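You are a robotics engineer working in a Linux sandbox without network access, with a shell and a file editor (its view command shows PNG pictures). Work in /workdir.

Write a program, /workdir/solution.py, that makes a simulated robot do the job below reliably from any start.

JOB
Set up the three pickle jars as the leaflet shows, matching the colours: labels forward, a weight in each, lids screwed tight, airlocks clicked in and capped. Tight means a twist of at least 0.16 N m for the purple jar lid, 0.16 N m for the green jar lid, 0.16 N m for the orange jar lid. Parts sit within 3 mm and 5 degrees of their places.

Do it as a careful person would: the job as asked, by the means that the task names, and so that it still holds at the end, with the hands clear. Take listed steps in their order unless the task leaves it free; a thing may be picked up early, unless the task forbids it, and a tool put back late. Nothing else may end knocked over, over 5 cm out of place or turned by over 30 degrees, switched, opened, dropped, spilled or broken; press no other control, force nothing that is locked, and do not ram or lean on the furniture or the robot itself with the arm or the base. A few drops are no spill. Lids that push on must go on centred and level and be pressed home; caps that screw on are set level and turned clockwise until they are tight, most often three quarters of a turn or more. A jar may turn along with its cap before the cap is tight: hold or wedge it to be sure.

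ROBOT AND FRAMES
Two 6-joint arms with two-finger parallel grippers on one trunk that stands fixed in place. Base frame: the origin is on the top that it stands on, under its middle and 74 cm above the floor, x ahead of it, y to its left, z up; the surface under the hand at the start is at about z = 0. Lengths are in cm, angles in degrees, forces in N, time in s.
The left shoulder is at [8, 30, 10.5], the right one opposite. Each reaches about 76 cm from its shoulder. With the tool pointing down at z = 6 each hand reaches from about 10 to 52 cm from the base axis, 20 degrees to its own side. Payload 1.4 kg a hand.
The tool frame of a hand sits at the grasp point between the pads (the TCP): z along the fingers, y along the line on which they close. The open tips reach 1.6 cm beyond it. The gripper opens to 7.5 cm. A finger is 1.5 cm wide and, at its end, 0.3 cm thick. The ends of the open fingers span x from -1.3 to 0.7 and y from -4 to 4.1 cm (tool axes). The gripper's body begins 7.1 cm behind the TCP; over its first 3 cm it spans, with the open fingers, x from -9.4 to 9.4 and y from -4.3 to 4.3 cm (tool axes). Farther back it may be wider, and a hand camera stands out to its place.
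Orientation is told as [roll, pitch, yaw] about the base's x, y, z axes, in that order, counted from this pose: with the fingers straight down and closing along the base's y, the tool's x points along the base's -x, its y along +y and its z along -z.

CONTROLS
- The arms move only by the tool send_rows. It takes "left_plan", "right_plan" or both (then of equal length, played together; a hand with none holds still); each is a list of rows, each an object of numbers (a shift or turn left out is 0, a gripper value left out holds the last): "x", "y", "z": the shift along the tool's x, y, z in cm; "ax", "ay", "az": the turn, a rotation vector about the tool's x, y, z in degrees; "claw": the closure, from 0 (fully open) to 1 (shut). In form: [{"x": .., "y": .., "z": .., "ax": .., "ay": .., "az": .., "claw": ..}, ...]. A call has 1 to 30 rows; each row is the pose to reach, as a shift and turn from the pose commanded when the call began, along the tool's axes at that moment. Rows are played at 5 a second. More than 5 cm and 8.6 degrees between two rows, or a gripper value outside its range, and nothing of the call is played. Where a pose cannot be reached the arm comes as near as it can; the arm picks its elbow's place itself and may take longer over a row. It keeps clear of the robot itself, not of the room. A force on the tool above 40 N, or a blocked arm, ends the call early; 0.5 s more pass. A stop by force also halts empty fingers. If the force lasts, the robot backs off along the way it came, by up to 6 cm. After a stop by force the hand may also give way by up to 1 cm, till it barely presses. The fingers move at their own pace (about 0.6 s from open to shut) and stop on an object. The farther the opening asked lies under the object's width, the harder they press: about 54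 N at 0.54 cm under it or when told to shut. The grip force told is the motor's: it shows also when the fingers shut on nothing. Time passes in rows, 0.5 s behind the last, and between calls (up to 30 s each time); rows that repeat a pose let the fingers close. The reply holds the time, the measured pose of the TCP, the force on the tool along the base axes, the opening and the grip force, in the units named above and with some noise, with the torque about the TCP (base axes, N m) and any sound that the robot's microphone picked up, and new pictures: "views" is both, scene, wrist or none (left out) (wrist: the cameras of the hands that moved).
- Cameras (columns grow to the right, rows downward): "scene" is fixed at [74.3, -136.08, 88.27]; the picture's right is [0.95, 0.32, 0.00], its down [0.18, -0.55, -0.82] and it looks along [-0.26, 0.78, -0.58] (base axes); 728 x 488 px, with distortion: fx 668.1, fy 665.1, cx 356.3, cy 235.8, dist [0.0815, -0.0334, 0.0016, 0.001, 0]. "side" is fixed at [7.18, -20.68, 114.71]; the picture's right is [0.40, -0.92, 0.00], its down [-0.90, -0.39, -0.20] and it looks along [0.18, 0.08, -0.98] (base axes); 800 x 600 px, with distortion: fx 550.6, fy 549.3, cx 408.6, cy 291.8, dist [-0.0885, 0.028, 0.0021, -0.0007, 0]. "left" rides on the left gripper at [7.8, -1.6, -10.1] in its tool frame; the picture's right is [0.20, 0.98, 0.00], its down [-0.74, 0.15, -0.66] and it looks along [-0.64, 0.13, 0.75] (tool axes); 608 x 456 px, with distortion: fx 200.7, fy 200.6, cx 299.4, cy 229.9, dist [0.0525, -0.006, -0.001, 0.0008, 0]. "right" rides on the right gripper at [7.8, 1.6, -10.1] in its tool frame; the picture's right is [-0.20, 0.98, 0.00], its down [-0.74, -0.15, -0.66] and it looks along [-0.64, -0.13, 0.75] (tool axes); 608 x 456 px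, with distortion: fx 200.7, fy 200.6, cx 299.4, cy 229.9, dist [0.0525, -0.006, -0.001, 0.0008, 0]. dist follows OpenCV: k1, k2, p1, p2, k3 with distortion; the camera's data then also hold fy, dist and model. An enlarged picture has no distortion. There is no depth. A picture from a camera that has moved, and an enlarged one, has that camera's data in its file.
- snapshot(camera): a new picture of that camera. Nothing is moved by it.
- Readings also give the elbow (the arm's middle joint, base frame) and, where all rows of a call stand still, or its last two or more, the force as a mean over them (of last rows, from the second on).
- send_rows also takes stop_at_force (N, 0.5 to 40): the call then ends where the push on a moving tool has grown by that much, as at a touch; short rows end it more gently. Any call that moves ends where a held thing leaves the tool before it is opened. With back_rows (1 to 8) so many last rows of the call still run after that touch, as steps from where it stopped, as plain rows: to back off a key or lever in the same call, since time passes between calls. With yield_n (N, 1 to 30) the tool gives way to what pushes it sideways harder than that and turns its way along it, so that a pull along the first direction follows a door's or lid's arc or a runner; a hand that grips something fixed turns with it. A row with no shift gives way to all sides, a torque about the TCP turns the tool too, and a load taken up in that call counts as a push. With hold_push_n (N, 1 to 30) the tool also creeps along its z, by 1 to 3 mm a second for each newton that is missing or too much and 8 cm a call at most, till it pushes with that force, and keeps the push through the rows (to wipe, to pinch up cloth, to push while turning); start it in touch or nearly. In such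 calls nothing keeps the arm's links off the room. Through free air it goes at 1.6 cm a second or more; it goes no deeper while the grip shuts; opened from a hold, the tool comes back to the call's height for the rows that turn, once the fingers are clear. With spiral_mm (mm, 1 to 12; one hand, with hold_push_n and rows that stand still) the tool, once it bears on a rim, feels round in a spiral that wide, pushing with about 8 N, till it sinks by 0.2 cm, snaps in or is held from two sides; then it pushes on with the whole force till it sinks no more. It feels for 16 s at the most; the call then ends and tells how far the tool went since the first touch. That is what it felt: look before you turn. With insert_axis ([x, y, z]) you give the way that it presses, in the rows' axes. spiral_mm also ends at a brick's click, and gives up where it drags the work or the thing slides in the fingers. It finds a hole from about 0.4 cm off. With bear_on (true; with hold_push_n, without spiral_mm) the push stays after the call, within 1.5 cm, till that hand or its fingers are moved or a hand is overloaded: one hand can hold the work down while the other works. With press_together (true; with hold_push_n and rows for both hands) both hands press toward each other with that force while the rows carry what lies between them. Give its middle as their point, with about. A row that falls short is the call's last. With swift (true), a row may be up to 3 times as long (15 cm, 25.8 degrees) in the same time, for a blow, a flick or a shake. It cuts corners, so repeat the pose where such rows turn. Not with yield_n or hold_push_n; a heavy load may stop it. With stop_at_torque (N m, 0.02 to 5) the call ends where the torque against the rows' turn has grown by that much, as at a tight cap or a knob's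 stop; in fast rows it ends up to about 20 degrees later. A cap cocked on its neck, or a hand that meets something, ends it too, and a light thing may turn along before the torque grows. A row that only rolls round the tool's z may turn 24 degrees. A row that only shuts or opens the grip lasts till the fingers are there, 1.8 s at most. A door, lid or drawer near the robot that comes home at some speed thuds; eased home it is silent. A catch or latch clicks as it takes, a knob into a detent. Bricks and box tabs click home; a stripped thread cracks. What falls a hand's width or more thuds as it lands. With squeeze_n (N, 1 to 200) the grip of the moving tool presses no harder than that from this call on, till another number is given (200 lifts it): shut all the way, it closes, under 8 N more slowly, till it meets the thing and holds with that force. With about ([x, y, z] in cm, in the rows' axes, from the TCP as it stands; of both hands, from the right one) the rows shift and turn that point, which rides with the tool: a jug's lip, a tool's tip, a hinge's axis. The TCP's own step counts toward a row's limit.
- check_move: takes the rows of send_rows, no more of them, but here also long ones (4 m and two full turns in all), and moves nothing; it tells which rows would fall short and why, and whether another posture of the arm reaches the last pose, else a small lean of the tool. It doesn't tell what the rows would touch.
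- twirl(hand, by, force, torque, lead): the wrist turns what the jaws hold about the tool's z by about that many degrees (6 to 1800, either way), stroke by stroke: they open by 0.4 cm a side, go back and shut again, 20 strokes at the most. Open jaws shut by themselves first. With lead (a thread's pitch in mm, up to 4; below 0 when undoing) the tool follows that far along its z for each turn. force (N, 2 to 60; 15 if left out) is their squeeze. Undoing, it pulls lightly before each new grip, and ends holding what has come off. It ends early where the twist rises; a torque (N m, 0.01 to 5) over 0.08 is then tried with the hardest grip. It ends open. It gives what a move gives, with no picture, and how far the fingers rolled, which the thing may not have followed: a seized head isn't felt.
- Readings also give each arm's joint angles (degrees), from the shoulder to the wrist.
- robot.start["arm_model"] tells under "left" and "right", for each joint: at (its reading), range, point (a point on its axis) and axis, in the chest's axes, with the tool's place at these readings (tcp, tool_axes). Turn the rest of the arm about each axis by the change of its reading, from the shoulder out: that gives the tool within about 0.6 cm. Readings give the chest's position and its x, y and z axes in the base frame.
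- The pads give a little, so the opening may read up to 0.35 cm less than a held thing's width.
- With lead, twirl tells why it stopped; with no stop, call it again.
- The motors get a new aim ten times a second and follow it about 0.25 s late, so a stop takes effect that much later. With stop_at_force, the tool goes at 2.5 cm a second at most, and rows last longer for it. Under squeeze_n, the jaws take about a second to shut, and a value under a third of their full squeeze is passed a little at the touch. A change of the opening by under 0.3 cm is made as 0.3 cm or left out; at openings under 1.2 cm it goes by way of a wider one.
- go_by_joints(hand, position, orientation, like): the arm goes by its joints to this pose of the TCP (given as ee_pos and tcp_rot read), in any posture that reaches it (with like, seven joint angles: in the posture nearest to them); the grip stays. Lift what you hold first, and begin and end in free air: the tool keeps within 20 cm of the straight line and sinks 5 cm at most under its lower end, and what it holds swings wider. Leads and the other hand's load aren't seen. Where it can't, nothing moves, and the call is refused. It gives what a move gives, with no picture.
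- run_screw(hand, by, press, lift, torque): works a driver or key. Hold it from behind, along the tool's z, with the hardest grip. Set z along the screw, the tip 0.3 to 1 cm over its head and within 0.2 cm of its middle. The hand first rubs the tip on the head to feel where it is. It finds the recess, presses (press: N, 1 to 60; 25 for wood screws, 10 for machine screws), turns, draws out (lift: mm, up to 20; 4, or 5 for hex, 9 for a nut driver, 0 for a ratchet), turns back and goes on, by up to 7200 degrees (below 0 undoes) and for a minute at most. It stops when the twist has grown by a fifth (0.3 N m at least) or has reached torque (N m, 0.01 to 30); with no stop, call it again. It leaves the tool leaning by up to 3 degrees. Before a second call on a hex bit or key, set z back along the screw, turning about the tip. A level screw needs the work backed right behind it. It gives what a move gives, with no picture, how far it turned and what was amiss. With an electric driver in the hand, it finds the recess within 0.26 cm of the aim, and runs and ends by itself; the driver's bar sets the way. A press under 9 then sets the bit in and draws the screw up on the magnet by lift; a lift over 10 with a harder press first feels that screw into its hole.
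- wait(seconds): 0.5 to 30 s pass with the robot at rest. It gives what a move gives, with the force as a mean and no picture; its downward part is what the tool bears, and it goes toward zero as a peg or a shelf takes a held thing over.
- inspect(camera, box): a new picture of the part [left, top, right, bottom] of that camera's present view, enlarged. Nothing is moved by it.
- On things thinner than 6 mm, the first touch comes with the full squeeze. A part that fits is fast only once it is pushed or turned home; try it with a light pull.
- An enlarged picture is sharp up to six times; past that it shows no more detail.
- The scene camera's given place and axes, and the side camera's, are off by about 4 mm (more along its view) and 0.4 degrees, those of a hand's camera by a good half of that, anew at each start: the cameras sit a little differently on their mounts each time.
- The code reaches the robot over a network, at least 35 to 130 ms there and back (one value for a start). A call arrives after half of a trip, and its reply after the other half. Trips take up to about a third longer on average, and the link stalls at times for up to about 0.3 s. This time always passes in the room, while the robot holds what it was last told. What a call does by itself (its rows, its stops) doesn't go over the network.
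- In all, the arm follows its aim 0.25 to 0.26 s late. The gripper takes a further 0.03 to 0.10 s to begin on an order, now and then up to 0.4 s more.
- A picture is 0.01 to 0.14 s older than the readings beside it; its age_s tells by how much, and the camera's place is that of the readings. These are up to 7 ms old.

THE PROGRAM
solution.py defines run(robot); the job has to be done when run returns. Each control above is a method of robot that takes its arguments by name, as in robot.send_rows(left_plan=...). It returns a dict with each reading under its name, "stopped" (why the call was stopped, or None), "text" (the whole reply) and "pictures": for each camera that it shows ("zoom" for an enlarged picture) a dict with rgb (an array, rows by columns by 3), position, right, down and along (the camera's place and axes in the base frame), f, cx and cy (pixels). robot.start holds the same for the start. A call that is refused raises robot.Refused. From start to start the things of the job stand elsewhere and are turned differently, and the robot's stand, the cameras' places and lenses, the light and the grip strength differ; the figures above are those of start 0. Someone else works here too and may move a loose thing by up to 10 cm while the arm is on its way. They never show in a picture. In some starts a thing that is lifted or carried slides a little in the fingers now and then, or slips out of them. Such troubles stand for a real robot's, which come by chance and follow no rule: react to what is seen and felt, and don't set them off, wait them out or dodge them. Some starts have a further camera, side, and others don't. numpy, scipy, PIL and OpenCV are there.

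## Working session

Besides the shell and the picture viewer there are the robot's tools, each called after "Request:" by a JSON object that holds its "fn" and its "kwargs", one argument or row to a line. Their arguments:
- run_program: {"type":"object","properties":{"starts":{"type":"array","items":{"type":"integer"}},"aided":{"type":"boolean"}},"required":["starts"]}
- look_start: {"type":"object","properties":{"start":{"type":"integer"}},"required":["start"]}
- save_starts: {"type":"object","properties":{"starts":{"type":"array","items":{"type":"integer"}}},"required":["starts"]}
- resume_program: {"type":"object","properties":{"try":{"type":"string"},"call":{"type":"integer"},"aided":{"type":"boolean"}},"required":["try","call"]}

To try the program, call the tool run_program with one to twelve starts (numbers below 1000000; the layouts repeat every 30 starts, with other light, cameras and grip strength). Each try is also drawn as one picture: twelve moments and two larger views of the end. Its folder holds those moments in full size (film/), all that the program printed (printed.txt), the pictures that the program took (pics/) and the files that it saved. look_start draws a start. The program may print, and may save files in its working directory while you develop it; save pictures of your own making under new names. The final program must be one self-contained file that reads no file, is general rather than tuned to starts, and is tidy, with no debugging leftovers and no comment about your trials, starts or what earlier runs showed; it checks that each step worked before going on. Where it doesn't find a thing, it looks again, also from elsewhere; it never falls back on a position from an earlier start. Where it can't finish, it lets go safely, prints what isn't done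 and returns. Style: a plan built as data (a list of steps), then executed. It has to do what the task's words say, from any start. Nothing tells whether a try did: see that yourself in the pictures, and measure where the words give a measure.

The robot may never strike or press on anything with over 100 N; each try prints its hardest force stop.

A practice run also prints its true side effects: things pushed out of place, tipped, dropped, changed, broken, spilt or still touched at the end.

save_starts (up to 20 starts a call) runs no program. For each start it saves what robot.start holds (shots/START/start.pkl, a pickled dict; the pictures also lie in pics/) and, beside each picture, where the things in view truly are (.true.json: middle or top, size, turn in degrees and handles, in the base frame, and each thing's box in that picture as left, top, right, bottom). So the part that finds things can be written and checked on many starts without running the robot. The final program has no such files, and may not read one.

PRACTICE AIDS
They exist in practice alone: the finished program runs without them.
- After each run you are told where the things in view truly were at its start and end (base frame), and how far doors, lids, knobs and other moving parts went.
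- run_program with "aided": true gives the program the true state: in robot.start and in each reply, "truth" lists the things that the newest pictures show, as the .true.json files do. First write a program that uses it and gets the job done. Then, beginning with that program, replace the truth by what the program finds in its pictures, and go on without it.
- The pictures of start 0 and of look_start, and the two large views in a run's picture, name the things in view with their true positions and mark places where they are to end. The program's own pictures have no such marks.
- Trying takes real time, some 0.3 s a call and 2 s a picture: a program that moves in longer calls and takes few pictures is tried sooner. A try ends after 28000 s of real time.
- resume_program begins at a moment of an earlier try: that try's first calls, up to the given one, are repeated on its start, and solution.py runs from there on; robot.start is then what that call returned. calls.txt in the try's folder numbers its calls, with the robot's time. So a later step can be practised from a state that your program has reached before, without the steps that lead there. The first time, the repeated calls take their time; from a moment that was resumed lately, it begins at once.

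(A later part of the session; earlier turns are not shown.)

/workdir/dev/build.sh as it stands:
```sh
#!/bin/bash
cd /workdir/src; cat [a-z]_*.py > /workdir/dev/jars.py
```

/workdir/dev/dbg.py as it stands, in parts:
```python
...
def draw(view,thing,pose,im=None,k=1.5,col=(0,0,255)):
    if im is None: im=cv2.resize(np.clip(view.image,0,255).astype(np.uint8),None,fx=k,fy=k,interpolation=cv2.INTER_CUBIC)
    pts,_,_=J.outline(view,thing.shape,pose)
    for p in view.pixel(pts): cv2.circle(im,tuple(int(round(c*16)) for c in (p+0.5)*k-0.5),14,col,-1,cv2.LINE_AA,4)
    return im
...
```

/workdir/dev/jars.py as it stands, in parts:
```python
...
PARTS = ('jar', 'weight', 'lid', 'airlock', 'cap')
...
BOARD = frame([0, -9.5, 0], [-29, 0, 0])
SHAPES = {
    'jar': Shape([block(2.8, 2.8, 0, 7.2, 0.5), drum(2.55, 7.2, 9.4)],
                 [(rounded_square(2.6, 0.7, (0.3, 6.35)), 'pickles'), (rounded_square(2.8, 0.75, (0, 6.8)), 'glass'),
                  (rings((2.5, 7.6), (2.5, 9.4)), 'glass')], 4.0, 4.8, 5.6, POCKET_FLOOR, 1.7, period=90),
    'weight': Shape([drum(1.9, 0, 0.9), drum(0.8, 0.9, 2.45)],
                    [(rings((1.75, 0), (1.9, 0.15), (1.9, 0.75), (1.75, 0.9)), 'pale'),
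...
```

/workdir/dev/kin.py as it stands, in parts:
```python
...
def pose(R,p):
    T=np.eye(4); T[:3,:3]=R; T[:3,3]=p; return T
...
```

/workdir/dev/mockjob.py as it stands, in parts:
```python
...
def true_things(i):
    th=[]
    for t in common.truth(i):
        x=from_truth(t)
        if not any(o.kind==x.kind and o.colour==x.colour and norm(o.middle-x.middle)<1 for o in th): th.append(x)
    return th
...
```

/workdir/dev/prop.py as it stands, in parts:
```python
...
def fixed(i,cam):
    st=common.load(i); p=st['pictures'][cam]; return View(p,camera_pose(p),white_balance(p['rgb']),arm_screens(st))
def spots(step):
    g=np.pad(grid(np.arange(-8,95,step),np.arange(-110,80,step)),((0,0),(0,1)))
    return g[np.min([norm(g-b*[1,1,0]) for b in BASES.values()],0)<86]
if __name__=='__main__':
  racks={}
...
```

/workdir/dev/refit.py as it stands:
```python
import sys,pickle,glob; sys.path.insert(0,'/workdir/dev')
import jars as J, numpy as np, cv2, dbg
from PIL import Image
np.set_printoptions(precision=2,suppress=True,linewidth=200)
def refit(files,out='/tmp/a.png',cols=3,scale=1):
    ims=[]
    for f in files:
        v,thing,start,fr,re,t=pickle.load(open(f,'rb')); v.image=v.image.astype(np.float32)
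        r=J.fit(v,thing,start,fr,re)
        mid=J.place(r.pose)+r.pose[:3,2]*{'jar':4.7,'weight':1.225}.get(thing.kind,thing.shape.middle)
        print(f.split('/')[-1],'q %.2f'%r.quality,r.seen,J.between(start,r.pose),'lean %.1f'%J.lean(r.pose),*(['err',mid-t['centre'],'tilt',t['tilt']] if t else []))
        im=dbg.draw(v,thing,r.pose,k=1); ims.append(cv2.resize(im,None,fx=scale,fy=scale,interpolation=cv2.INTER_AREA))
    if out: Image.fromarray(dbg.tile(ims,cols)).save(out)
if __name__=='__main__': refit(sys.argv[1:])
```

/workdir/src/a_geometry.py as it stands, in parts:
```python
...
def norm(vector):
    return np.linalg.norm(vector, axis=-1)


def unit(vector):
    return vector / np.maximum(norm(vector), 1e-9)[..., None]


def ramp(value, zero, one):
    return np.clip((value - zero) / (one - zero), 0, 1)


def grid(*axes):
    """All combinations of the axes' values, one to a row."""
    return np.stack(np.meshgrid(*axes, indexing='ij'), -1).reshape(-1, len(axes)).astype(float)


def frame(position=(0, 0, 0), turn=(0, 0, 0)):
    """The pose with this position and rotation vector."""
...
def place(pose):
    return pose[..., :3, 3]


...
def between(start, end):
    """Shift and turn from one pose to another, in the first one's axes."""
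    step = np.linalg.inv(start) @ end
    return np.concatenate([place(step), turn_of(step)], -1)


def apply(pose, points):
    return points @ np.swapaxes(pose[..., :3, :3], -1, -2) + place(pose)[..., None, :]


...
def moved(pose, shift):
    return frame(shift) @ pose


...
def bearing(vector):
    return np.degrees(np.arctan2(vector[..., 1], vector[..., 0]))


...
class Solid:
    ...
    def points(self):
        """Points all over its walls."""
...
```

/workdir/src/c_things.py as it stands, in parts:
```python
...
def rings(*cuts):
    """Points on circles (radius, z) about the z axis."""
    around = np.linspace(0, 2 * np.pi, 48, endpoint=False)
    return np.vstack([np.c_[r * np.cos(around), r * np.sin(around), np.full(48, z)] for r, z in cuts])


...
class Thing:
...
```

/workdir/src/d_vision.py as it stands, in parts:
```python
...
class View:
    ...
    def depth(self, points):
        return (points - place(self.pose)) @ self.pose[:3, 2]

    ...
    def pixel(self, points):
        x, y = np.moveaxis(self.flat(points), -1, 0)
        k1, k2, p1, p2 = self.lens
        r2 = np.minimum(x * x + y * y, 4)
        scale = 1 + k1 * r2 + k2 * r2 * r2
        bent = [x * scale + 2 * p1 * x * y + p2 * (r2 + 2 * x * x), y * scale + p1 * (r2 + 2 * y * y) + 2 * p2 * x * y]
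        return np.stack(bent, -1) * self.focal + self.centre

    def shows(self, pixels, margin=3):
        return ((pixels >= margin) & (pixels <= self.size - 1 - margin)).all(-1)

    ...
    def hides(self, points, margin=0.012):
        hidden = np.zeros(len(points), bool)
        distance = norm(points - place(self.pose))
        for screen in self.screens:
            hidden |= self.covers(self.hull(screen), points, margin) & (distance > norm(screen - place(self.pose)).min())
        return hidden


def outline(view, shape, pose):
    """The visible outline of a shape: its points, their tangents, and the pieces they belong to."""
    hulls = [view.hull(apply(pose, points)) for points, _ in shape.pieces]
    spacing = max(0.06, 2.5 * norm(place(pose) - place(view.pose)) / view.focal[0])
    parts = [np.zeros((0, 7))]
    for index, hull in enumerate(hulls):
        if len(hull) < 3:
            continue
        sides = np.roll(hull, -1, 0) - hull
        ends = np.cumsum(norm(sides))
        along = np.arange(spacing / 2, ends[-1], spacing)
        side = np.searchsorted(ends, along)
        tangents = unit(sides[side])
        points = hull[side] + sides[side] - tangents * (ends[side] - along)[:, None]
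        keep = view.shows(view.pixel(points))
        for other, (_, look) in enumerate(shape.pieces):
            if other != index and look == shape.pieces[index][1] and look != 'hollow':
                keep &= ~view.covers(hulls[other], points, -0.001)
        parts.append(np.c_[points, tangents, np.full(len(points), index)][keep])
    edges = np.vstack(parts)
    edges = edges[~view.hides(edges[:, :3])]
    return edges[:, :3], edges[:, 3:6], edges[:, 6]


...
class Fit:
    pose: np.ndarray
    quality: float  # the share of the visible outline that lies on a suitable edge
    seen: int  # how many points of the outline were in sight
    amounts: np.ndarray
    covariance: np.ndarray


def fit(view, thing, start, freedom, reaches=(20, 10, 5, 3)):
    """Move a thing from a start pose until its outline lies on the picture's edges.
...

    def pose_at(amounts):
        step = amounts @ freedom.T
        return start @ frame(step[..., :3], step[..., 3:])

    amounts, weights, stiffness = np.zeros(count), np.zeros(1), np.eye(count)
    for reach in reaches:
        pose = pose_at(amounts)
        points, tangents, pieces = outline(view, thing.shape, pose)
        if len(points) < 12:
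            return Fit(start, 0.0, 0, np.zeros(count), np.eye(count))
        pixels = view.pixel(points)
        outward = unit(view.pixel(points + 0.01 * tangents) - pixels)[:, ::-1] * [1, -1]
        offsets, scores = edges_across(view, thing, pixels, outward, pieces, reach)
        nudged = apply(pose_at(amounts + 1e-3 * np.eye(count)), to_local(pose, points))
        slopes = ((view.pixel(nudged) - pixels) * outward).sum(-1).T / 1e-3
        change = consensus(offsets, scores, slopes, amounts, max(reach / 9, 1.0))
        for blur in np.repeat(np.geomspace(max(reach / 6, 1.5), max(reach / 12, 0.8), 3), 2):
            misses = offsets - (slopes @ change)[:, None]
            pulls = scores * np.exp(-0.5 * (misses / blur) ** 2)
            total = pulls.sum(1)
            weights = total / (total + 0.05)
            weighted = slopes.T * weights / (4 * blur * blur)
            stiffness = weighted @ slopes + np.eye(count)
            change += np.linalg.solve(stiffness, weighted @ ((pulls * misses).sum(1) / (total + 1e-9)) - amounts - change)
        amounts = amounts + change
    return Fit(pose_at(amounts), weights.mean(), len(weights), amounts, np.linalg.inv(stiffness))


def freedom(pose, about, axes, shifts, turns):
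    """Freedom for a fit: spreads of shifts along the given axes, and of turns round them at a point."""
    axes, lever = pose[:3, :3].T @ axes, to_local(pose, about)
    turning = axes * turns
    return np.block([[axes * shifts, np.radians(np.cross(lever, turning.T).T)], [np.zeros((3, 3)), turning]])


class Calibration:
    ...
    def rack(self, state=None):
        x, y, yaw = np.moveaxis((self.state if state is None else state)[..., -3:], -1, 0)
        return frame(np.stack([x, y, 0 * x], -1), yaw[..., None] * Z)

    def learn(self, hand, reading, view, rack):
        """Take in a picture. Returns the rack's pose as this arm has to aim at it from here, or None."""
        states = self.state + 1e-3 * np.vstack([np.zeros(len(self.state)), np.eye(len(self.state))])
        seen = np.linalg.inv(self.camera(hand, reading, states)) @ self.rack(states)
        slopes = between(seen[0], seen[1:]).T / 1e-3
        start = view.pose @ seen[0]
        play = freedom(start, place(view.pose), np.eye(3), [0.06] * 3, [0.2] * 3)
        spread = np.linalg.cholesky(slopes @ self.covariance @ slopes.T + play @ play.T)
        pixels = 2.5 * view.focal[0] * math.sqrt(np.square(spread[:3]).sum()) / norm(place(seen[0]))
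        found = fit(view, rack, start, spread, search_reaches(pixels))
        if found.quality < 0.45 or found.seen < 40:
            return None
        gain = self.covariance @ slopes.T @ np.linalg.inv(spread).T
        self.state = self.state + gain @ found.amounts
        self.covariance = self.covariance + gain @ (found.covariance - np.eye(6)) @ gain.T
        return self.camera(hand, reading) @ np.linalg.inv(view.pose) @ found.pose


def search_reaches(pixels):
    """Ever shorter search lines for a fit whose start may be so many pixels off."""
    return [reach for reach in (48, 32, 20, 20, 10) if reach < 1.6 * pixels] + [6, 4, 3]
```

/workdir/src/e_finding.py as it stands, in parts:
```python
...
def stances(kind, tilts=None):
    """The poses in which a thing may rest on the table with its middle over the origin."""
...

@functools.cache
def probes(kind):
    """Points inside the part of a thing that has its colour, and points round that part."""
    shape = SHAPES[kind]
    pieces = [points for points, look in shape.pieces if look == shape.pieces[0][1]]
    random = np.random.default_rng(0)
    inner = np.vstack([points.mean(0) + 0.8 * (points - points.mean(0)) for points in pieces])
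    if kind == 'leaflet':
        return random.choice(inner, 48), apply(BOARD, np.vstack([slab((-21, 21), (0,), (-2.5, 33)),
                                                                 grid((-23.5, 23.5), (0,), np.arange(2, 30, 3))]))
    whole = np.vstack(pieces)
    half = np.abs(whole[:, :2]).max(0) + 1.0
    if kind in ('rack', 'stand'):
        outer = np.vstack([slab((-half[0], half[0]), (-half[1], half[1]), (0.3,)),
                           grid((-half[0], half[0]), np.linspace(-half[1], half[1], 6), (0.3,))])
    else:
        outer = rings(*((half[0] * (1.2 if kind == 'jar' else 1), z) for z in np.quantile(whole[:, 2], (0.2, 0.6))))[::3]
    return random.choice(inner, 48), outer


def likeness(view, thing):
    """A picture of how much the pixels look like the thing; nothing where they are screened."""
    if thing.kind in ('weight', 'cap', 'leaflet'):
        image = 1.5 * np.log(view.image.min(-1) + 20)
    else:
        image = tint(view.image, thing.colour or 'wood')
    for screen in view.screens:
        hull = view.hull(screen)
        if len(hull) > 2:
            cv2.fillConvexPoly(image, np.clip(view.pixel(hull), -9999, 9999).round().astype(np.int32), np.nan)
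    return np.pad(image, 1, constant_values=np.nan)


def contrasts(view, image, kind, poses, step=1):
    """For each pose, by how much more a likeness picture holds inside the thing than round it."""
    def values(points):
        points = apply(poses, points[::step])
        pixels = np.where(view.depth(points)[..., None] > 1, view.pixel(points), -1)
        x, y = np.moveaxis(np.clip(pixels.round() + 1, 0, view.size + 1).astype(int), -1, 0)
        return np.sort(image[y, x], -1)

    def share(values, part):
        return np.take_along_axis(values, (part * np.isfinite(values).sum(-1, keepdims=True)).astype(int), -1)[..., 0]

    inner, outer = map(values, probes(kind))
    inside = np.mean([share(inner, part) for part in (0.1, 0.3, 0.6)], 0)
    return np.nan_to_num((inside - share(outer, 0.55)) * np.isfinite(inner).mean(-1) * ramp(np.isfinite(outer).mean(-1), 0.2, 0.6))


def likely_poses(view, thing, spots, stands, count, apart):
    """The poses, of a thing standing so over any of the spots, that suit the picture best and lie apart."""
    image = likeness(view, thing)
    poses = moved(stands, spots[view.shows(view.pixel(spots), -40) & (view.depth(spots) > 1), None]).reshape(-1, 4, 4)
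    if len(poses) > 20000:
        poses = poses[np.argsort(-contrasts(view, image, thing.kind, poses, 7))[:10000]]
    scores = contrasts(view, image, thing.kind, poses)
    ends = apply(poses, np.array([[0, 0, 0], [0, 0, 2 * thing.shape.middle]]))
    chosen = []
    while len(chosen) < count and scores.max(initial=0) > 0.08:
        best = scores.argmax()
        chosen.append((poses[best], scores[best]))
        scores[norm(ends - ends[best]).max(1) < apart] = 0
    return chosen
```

```bash
cd /workdir && python - <<'E'
s=open('/workdir/src/e_finding.py').read()
a=s.index('@functools.cache'); b=s.index('def likeness')
s=s[:a]+'''@functools.cache
def probes(kind):
    """Points inside the part of a thing that has its colour, and points round that part."""
    shape = SHAPES[kind]
    pieces = [points for points, look in shape.pieces if look == shape.pieces[0][1]]
    inner = np.vstack([points - 0.35 * np.clip(points - points.mean(0), -1, 1) for points in pieces])
    whole = np.vstack(pieces)
    x, y, _ = np.abs(whole).max(0) + 1.0
    if kind == 'leaflet':
        inner = apply(BOARD @ frame([0, 0, 15.2], 90 * X), border(19.5, 13.7))
        outer = apply(BOARD @ frame([0, 0, 15.2], 90 * X), border(23, 17.2))
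    elif kind in ('rack', 'stand'):
        outer = border(x, y) + 0.8 * Z
    else:
        outer = rings(*((x * (1.2 if kind == 'jar' else 1), z) for z in np.quantile(whole[:, 2], (0.2, 0.6))))[::3]
    return np.random.default_rng(0).permutation(inner)[:56], outer


def border(half_x, half_y):
    """Points round a level rectangle."""
    along = np.linspace(-1, 1, 10)
    return np.vstack([grid(along, (-1, 1), (0,)), grid((-1, 1), along, (0,))]) * [half_x, half_y, 0]


'''+s[b:]
s=s.replace('''    inside = np.mean([share(inner, part) for part in (0.1, 0.3, 0.6)], 0)
    return np.nan_to_num((inside - share(outer, 0.55)) * np.isfinite(inner).mean(-1) * ramp(np.isfinite(outer).mean(-1), 0.2, 0.6))
''','''    inside = np.mean([share(inner, part) for part in (0.05, 0.15, 0.3, 0.5, 0.7)], 0)
    outside = np.mean([share(outer, part) for part in (0.3, 0.45, 0.6, 0.75, 0.85)], 0)
    in_sight = np.isfinite(inner).mean(-1) * np.isfinite(outer).mean(-1)
    return np.nan_to_num((inside - outside) * ramp(in_sight, 0.1, 1) ** 0.4)
''')
s=s.replace('''def likely_poses(view, thing, spots, stands, count, apart):
    """The poses, of a thing standing so over any of the spots, that suit the picture best and lie apart."""
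    image = likeness(view, thing)
    poses = moved(stands, spots[view.shows(view.pixel(spots), -40) & (view.depth(spots) > 1), None]).reshape(-1, 4, 4)
''','''def likely_poses(view, thing, poses, count, apart):
    """Those of the poses that suit the picture best and lie apart."""
    image = likeness(view, thing)
    poses = poses[view.shows(view.pixel(place(poses)), -view.size.max()) & (view.depth(place(poses)) > 1)]
''')
s=s.replace("[[0, 0, 0], [0, 0, 2 * thing.shape.middle]]","[[0, 0, 0], [0, 0, 2 * thing.shape.middle], [thing.shape.period / 40, 0, 0]]")
s=s.rstrip('\n')+'''


def spread(poses, spots):
    return moved(poses, spots[:, None]).reshape(-1, 4, 4)


def fit_resting(view, thing, pose, doubt):
    """Fit a thing that rests within about doubt of a pose."""
    middle = place(pose @ frame(thing.shape.middle * Z))
    tilt = {'airlock': 2.5, 'jar': 0.3}.get(thing.kind, 0.05)
    turn = 0.01 if thing.kind in ('weight', 'lid', 'cap') else (6 if thing.kind in PARTS else 2.5) * doubt
    far = view.depth(middle) > 40
    leeway = freedom(pose, middle, np.eye(3), [doubt, doubt, 0.05 if far else 0.3], [tilt, tilt, turn])
    return fit(view, thing, pose, leeway, search_reaches(2 * doubt * view.focal[0] / view.depth(middle)))


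def locate(view, thing, poses, count, apart):
    """The best fit of a thing that begins at one of the likeliest of these poses, or None."""
    fits = [fit_resting(view, thing, pose, apart / 2) for pose, _ in likely_poses(view, thing, poses, count, apart)]
    return max(fits, key=lambda found: found.quality * found.in_sight ** 0.3, default=None)


'''
open('/workdir/src/e_finding.py','w').write(s)
s=open('/workdir/src/d_vision.py').read()
s=s.replace('''    """The visible outline of a shape: its points, their tangents, and the pieces they belong to."""''','''    """The outline of a shape: its points in sight, their tangents and pieces, and what share of all they are."""''')
s=s.replace("        keep = view.shows(view.pixel(points))\n","        keep = np.ones(len(points), bool)\n")
s=s.replace('''    edges = edges[~view.hides(edges[:, :3])]
    return edges[:, :3], edges[:, 3:6], edges[:, 6]''','''    seen = view.shows(view.pixel(edges[:, :3])) & ~view.hides(edges[:, :3])
    return edges[seen, :3], edges[seen, 3:6], edges[seen, 6], seen.sum() / max(len(seen), 1)''')
s=s.replace("    seen: int  # how many points of the outline were in sight\n","    in_sight: float  # the share of the outline that is visible\n    by_piece: list  # the quality of each piece's outline\n")
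s=s.replace("points, tangents, pieces = outline(","points, tangents, pieces, in_sight = outline(")
s=s.replace("return Fit(start, 0.0, 0, np.zeros(count), np.eye(count))","return Fit(start, 0.0, 0.0, [0.0] * len(thing.shape.pieces), np.zeros(count), np.eye(count))")
s=s.replace("    return Fit(pose_at(amounts), weights.mean(), len(weights), amounts, np.linalg.inv(stiffness))","    by_piece = [weights[pieces == index].sum() / max((pieces == index).sum(), 1) for index in range(len(thing.shape.pieces))]\n    return Fit(pose_at(amounts), weights.mean(), in_sight, by_piece, amounts, np.linalg.inv(stiffness))")
s=s.replace("found.seen < 40","found.in_sight < 0.12")
s=s.replace("    return [reach for reach in (48, 32, 20, 20, 10) if reach < 1.6 * pixels] + [6, 4, 3]","    return [reach for reach in (48, 32, 20, 20, 10, 10) if reach < 1.6 * pixels] + [6, 4, 3]")
open('/workdir/src/d_vision.py','w').write(s)
E
sed -i 's/pts,_,_=J.outline/pts,*_=J.outline/' dev/dbg.py; sed -i "s/f\.seen/'vis %.2f'%f.in_sight/" dev/harness.py; sed -i "s/r\.seen/'vis %.2f'%r.in_sight,np.array(r.by_piece)/" dev/refit.py
dev/build.sh
python - <<'E'
s=open('/workdir/dev/prop.py').read()
s=s[:s.index("if __name__")]+'''def one(i):
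    th=true_things(i); L=[t for t in th if t.kind=='leaflet']; S=[t for t in th if t.kind=='stand']; line=f'{i:2d}'; out={}
    for cam in('scene','side'):
        v=fixed(i,cam); t0=time.time(); rack=Thing('rack',None,np.eye(4))
        f=locate(v,rack,spread(stances('rack'),spots(2)),5,3); rack.pose=f.pose
        line+=f' | {cam} rack q{f.quality:.2f} {f.in_sight:.1f} {place(f.pose)[:2].round(1)} {bearing(f.pose[:3,0])%180:.0f}'
        out[cam]=f
        v.screens.append(rack.points())
        g=locate(v,Thing('stand',None,np.eye(4)),spread(stances('stand'),spots(1.5)),4,2.5); out[cam,'stand']=g
        if g: line+=f' stand q{g.quality:.2f} {g.in_sight:.1f} '+(f'{norm((place(g.pose)-place(S[0].pose))[:2]):.1f}' if S else str(place(g.pose)[:2].round()))
        poses=spread(stances('leaflet'),spots(3)); to=place(rack.pose)-place(poses)
        poses=poses[(np.abs(norm(to)-40)<20)&((unit(to)*poses[:,:3,1]).sum(1)<-0.75)]
        g=locate(v,Thing('leaflet',None,np.eye(4)),poses,8,5); out[cam,'leaflet']=g
        if g: line+=f' leaf q{g.quality:.2f} {g.in_sight:.1f} '+(f'{between(L[0].pose,g.pose)[[0,1,5]].round()}' if L else str(place(g.pose)[:2].round()))
    print(line,flush=True); return out
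if __name__=='__main__':
    import multiprocessing as mp
    r=mp.Pool(2).map(one,range(40),1); pickle.dump(r,open('/workdir/dev/big.pkl','wb'))
'''
open('/workdir/dev/prop.py','w').write(s)
E
export OMP_NUM_THREADS=1 OPENBLAS_NUM_THREADS=1; time python dev/prop.py | sort -n
```

```text
 0 | scene rack q0.68 1.0 [ 39.1 -23.4] 136 stand q0.93 1.0 [ 65. -41.] leaf q0.93 1.0 [-1. -1.  1.] | side rack q0.83 1.0 [ 40.8 -23.6] 135 stand q0.94 1.0 [ 66. -41.] leaf q0.94 1.0 [ 0.  0. -0.]
 1 | scene rack q0.65 0.8 [ 40.8 -16.3] 135 stand q0.95 0.2 72.8 leaf q0.88 1.0 [63. 11.] | side rack q0.76 0.7 [ 40.  -16.7] 135 stand q0.92 0.4 0.4 leaf q0.93 1.0 [62. 11.]
 2 | scene rack q0.62 0.6 [ 40.3 -22.4] 133 stand q0.91 1.0 0.5 leaf q0.91 1.0 [69. -1.] | side rack q0.81 0.2 [ 40.3 -23.1] 135 stand q0.89 1.0 0.2 leaf q0.94 1.0 [69. -1.]
 3 | scene rack q0.84 1.0 [ 40.6 -23.5] 135 stand q0.90 1.0 [ 66. -41.] leaf q0.94 1.0 [ 0. -0.  1.] | side rack q0.87 1.0 [ 40.5 -23.5] 135 stand q0.92 1.0 [ 66. -41.] leaf q0.94 1.0 [ 0. -0.  0.]
 4 | scene rack q0.67 0.8 [ 36.5 -20. ] 135 stand q0.89 1.0 0.4 leaf q0.94 0.7 [62.  4.] | side rack q0.77 0.6 [ 36.3 -19.7] 135 stand q0.91 0.5 0.6 leaf q0.94 0.9 [62.  5.]
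 5 | scene rack q0.59 0.7 [ 44.  -18.5] 135 stand q0.95 1.0 [ 70. -36.] leaf q0.92 0.6 [-1.  2. -1.] | side rack q0.77 0.3 [ 44.5 -19.8] 136 stand q0.95 1.0 [ 70. -38.] leaf q0.94 0.8 [ 1.  1. -0.]
 6 | scene rack q0.80 0.9 [ 41.1 -17.1] 135 stand q0.95 1.0 0.9 leaf q0.90 1.0 [69.  3.] | side rack q0.82 0.6 [ 40.2 -16.1] 135 stand q0.94 0.6 0.3 leaf q0.94 1.0 [68.  3.]
 7 | scene rack q0.71 1.0 [ 32.1 -25.1] 90 stand q0.86 0.8 1.5 leaf q0.94 1.0 [ 67. -22.] | side rack q0.85 1.0 [ 32.2 -25. ] 90 stand q0.91 0.9 0.2 leaf q0.93 1.0 [ 67. -22.]
 8 | scene rack q0.74 1.0 [ 32.1 -14. ] 90 stand q0.77 0.4 113.3 leaf q0.84 1.0 [ 63. -26.] | side rack q0.80 0.6 [ 32. -15.] 90 stand q0.94 1.0 0.1 leaf q0.94 0.8 [ 63. -27.]
 9 | scene rack q0.81 0.4 [ 39.6 -22.5] 135 stand q0.94 1.0 1.1 leaf q0.80 0.9 [56.  5.] | side rack q0.77 0.5 [ 39.7 -23. ] 134 stand q0.70 0.6 3.5 leaf q0.94 1.0 [56.  5.]
10 | scene rack q0.66 0.6 [ 40.1 -14.9] 135 stand q0.94 1.0 1.3 leaf q0.94 0.7 [62.  8.] | side rack q0.84 0.8 [ 40.8 -15.7] 135 stand q0.33 1.0 52.3 leaf q0.94 1.0 [63.  7.]
11 | scene rack q0.74 1.0 [44.8 -1.5] 0 stand q0.80 1.0 [13. -7.] leaf q0.90 0.6 [ 0. -1.  0.] | side rack q0.83 1.0 [44.9 -1.8] 0 stand q0.91 1.0 [14. -8.] leaf q0.87 0.7 [ 0. -0.  0.]
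12 | scene rack q0.69 0.8 [ 36.4 -20.2] 136 stand q0.86 1.0 0.4 leaf q0.95 0.8 [64. -3.] | side rack q0.84 0.8 [ 36.9 -20.2] 135 stand q0.92 0.8 0.5 leaf q0.89 1.0 [65. -2.]
13 | scene rack q0.65 1.0 [33.5 -9.8] 135 stand q0.87 0.6 [ 59. -28.] leaf q0.50 0.6 [ 46.  17. -19.] | side rack q0.84 0.9 [33.5 -8.7] 135 stand q0.76 0.3 [ 59. -26.] leaf q0.90 0.7 [ 0.  1. -0.]
14 | scene rack q0.83 1.0 [ 32.  -15.9] 90 stand q0.86 1.0 1.4 leaf q0.86 0.9 [66. -5.] | side rack q0.89 0.6 [ 31.6 -14.7] 90 stand q0.95 1.0 0.5 leaf q0.92 0.8 [66. -3.]
15 | scene rack q0.65 1.0 [ 40.7 -16.2] 135 stand q0.83 0.3 2.3 leaf q0.40 0.8 [42. 21.] | side rack q0.86 0.9 [ 40.4 -16.4] 135 stand q0.94 1.0 0.0 leaf q0.92 1.0 [71. -0.]
16 | scene rack q0.83 1.0 [ 40.4 -23.2] 135 stand q0.80 1.0 [ 66. -40.] leaf q0.94 1.0 [-0.  0.  1.] | side rack q0.85 1.0 [ 40.7 -23.8] 135 stand q0.89 1.0 [ 66. -41.] leaf q0.95 1.0 [ 1. -0.  1.]
17 | scene rack q0.66 1.0 [ 40.3 -16.7] 135 stand q0.95 0.2 0.5 leaf q0.54 1.0 [64.  2.] | side rack q0.68 0.5 [ 41.2 -16. ] 135 stand q0.95 0.7 0.7 leaf q0.94 1.0 [61.  7.]
18 | scene rack q0.29 0.6 [ -8.1 -37.7] 45 stand q0.70 1.0 0.8 leaf q0.24 0.7 [6. 1.] | side rack q0.54 1.0 [ 39.6 -21.9] 135 stand q0.94 1.0 0.6 leaf q0.85 0.9 [56.  2.]
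19 | scene rack q0.78 1.0 [32.6 -9.7] 135 stand q0.89 1.0 [ 58. -27.] leaf q0.94 0.7 [ 0. -1.  0.] | side rack q0.80 1.0 [33.5 -9.3] 135 stand q0.94 1.0 [ 59. -27.] leaf q0.95 0.4 [ 0. -0.  0.]
20 | scene rack q0.59 0.7 [ 39.8 -15.4] 135 stand q0.93 1.0 0.6 leaf q0.90 0.8 [68.  2.] | side rack q0.73 0.6 [ 41.  -15.4] 135 stand q0.87 0.5 1.6 leaf q0.94 1.0 [69.  2.]
21 | scene rack q0.72 1.0 [ 41.7 -23.4] 135 stand q0.92 1.0 [ 67. -41.] leaf q0.95 1.0 [73. -4.] | side rack q0.83 1.0 [ 40.9 -22.9] 135 stand q0.92 1.0 [ 66. -41.] leaf q0.91 0.9 [72. -4.]
22 | scene rack q0.77 0.3 [ 40.4 -15.6] 134 stand q0.91 1.0 1.0 leaf q0.94 1.0 [70.  5.] | side rack q0.72 0.6 [ 40.8 -16.2] 134 stand q0.95 0.7 0.4 leaf q0.93 1.0 [70.  5.]
23 | scene rack q0.83 1.0 [ 39.8 -15.1] 134 stand q0.87 1.0 [ 66. -32.] leaf q0.81 0.9 [-1.  1. -0.] | side rack q0.85 1.0 [ 40.5 -15.7] 135 stand q0.92 1.0 [ 66. -33.] leaf q0.93 0.8 [-0.  0.  0.]
24 | scene rack q0.84 0.6 [ 43.6 -19.4] 135 stand q0.92 1.0 0.6 leaf q0.88 1.0 [74.  1.] | side rack q0.23 0.5 [ 48.9 -15.1] 127 stand q0.93 1.0 0.8 leaf q0.93 1.0 [74.  1.]
25 | scene rack q0.77 0.4 [ 39.1 -14.7] 134 stand q0.93 1.0 1.6 leaf q0.85 0.8 [63.  9.] | side rack q0.77 1.0 [ 40.3 -16.1] 135 stand q0.93 1.0 0.3 leaf q0.87 0.9 [64.  7.]
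26 | scene rack q0.75 1.0 [ 32.1 -24.3] 90 stand q0.89 1.0 1.0 leaf q0.94 1.0 [ 64. -29.] | side rack q0.82 1.0 [ 32.3 -25. ] 90 stand q0.92 0.9 0.2 leaf q0.93 1.0 [ 64. -30.]
27 | scene rack q0.65 1.0 [ 31.6 -24.5] 89 stand q0.87 0.9 1.3 leaf q0.95 1.0 [ 67. -33.] | side rack q0.89 1.0 [ 31.8 -25.5] 90 stand q0.93 1.0 0.7 leaf q0.93 1.0 [ 68. -33.]
28 | scene rack q0.71 0.7 [ 41.1 -16.7] 135 stand q0.85 0.3 1.4 leaf q0.88 0.8 [60. 14.] | side rack q0.86 0.7 [ 40.5 -16.2] 135 stand q0.89 0.4 0.2 leaf q0.92 0.8 [58. 15.]
29 | scene rack q0.69 1.0 [ 37.3 -19.9] 135 stand q0.95 1.0 [ 63. -37.] leaf q0.94 1.0 [0. 0. 1.] | side rack q0.78 1.0 [ 37.2 -20.1] 135 stand q0.87 1.0 [ 63. -38.] leaf q0.95 1.0 [ 0. -0.  0.]
30 | scene rack q0.71 1.0 [ 41.2 -23.2] 135 stand q0.93 1.0 [ 66. -41.] leaf q0.95 1.0 [0. 1. 1.] | side rack q0.82 1.0 [ 40.7 -23.3] 135 stand q0.91 1.0 [ 66. -41.] leaf q0.93 0.7 [ 0.  0. -0.]
31 | scene rack q0.70 0.8 [ 42.1 -16.9] 135 stand q0.94 0.3 2.8 leaf q0.77 1.0 [65. 11.] | side rack q0.83 0.7 [ 40.1 -16.3] 135 stand q0.93 0.3 0.4 leaf q0.94 0.9 [62. 11.]
32 | scene rack q0.78 0.5 [ 41.1 -23.1] 134 stand q0.84 1.0 0.8 leaf q0.92 0.8 [70. -1.] | side rack q0.84 0.5 [ 40.5 -23.3] 135 stand q0.89 1.0 0.1 leaf q0.92 1.0 [69. -1.]
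33 | scene rack q0.86 1.0 [ 40.7 -22.9] 135 stand q0.84 1.0 [ 66. -41.] leaf q0.94 1.0 [0. 1. 1.] | side rack q0.82 1.0 [ 40.  -23.1] 135 stand q0.89 1.0 [ 65. -41.] leaf q0.94 1.0 [-0. -0.  0.]
34 | scene rack q0.72 0.6 [ 37.  -19.3] 132 stand q0.90 1.0 0.4 leaf q0.94 0.8 [62.  5.] | side rack q0.76 0.7 [ 37.  -19.2] 135 stand q0.90 0.4 1.1 leaf q0.93 0.9 [63.  5.]
35 | scene rack q0.69 0.6 [ 45.1 -19.9] 135 stand q0.93 1.0 [ 70. -38.] leaf q0.89 0.7 [ 1.  1. -0.] | side rack q0.69 0.3 [ 43.7 -20. ] 135 stand q0.93 1.0 [ 69. -38.] leaf q0.95 0.7 [ 0. -0. -0.]
36 | scene rack q0.78 0.6 [ 40.7 -17.4] 135 stand q0.95 1.0 1.2 leaf q0.91 1.0 [69.  1.] | side rack q0.42 0.4 [ 25.8 -15.8] 45 stand q0.92 1.0 0.4 leaf q0.89 1.0 [69.  3.]
37 | scene rack q0.64 1.0 [ 32. -25.] 90 stand q0.72 0.9 1.5 leaf q0.94 1.0 [ 67. -22.] | side rack q0.84 1.0 [ 32.3 -24.9] 90 stand q0.93 0.8 0.2 leaf q0.92 1.0 [ 68. -22.]
38 | scene rack q0.85 0.7 [ 33.  -14.5] 90 stand q0.85 0.5 1.6 leaf q0.91 1.0 [ 64. -27.] | side rack q0.86 0.6 [ 31.7 -14.8] 90 stand q0.95 1.0 0.3 leaf q0.92 0.9 [ 63. -27.]
39 | scene rack q0.61 0.6 [ 41.3 -23.1] 135 stand q0.83 1.0 1.0 leaf q0.94 0.9 [57.  5.] | side rack q0.77 0.4 [ 40.5 -23.7] 135 stand q0.88 0.8 0.5 leaf q0.92 0.8 [57.  4.]
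real	1m46.074s
user	3m9.424s
sys	0m17.331s
```

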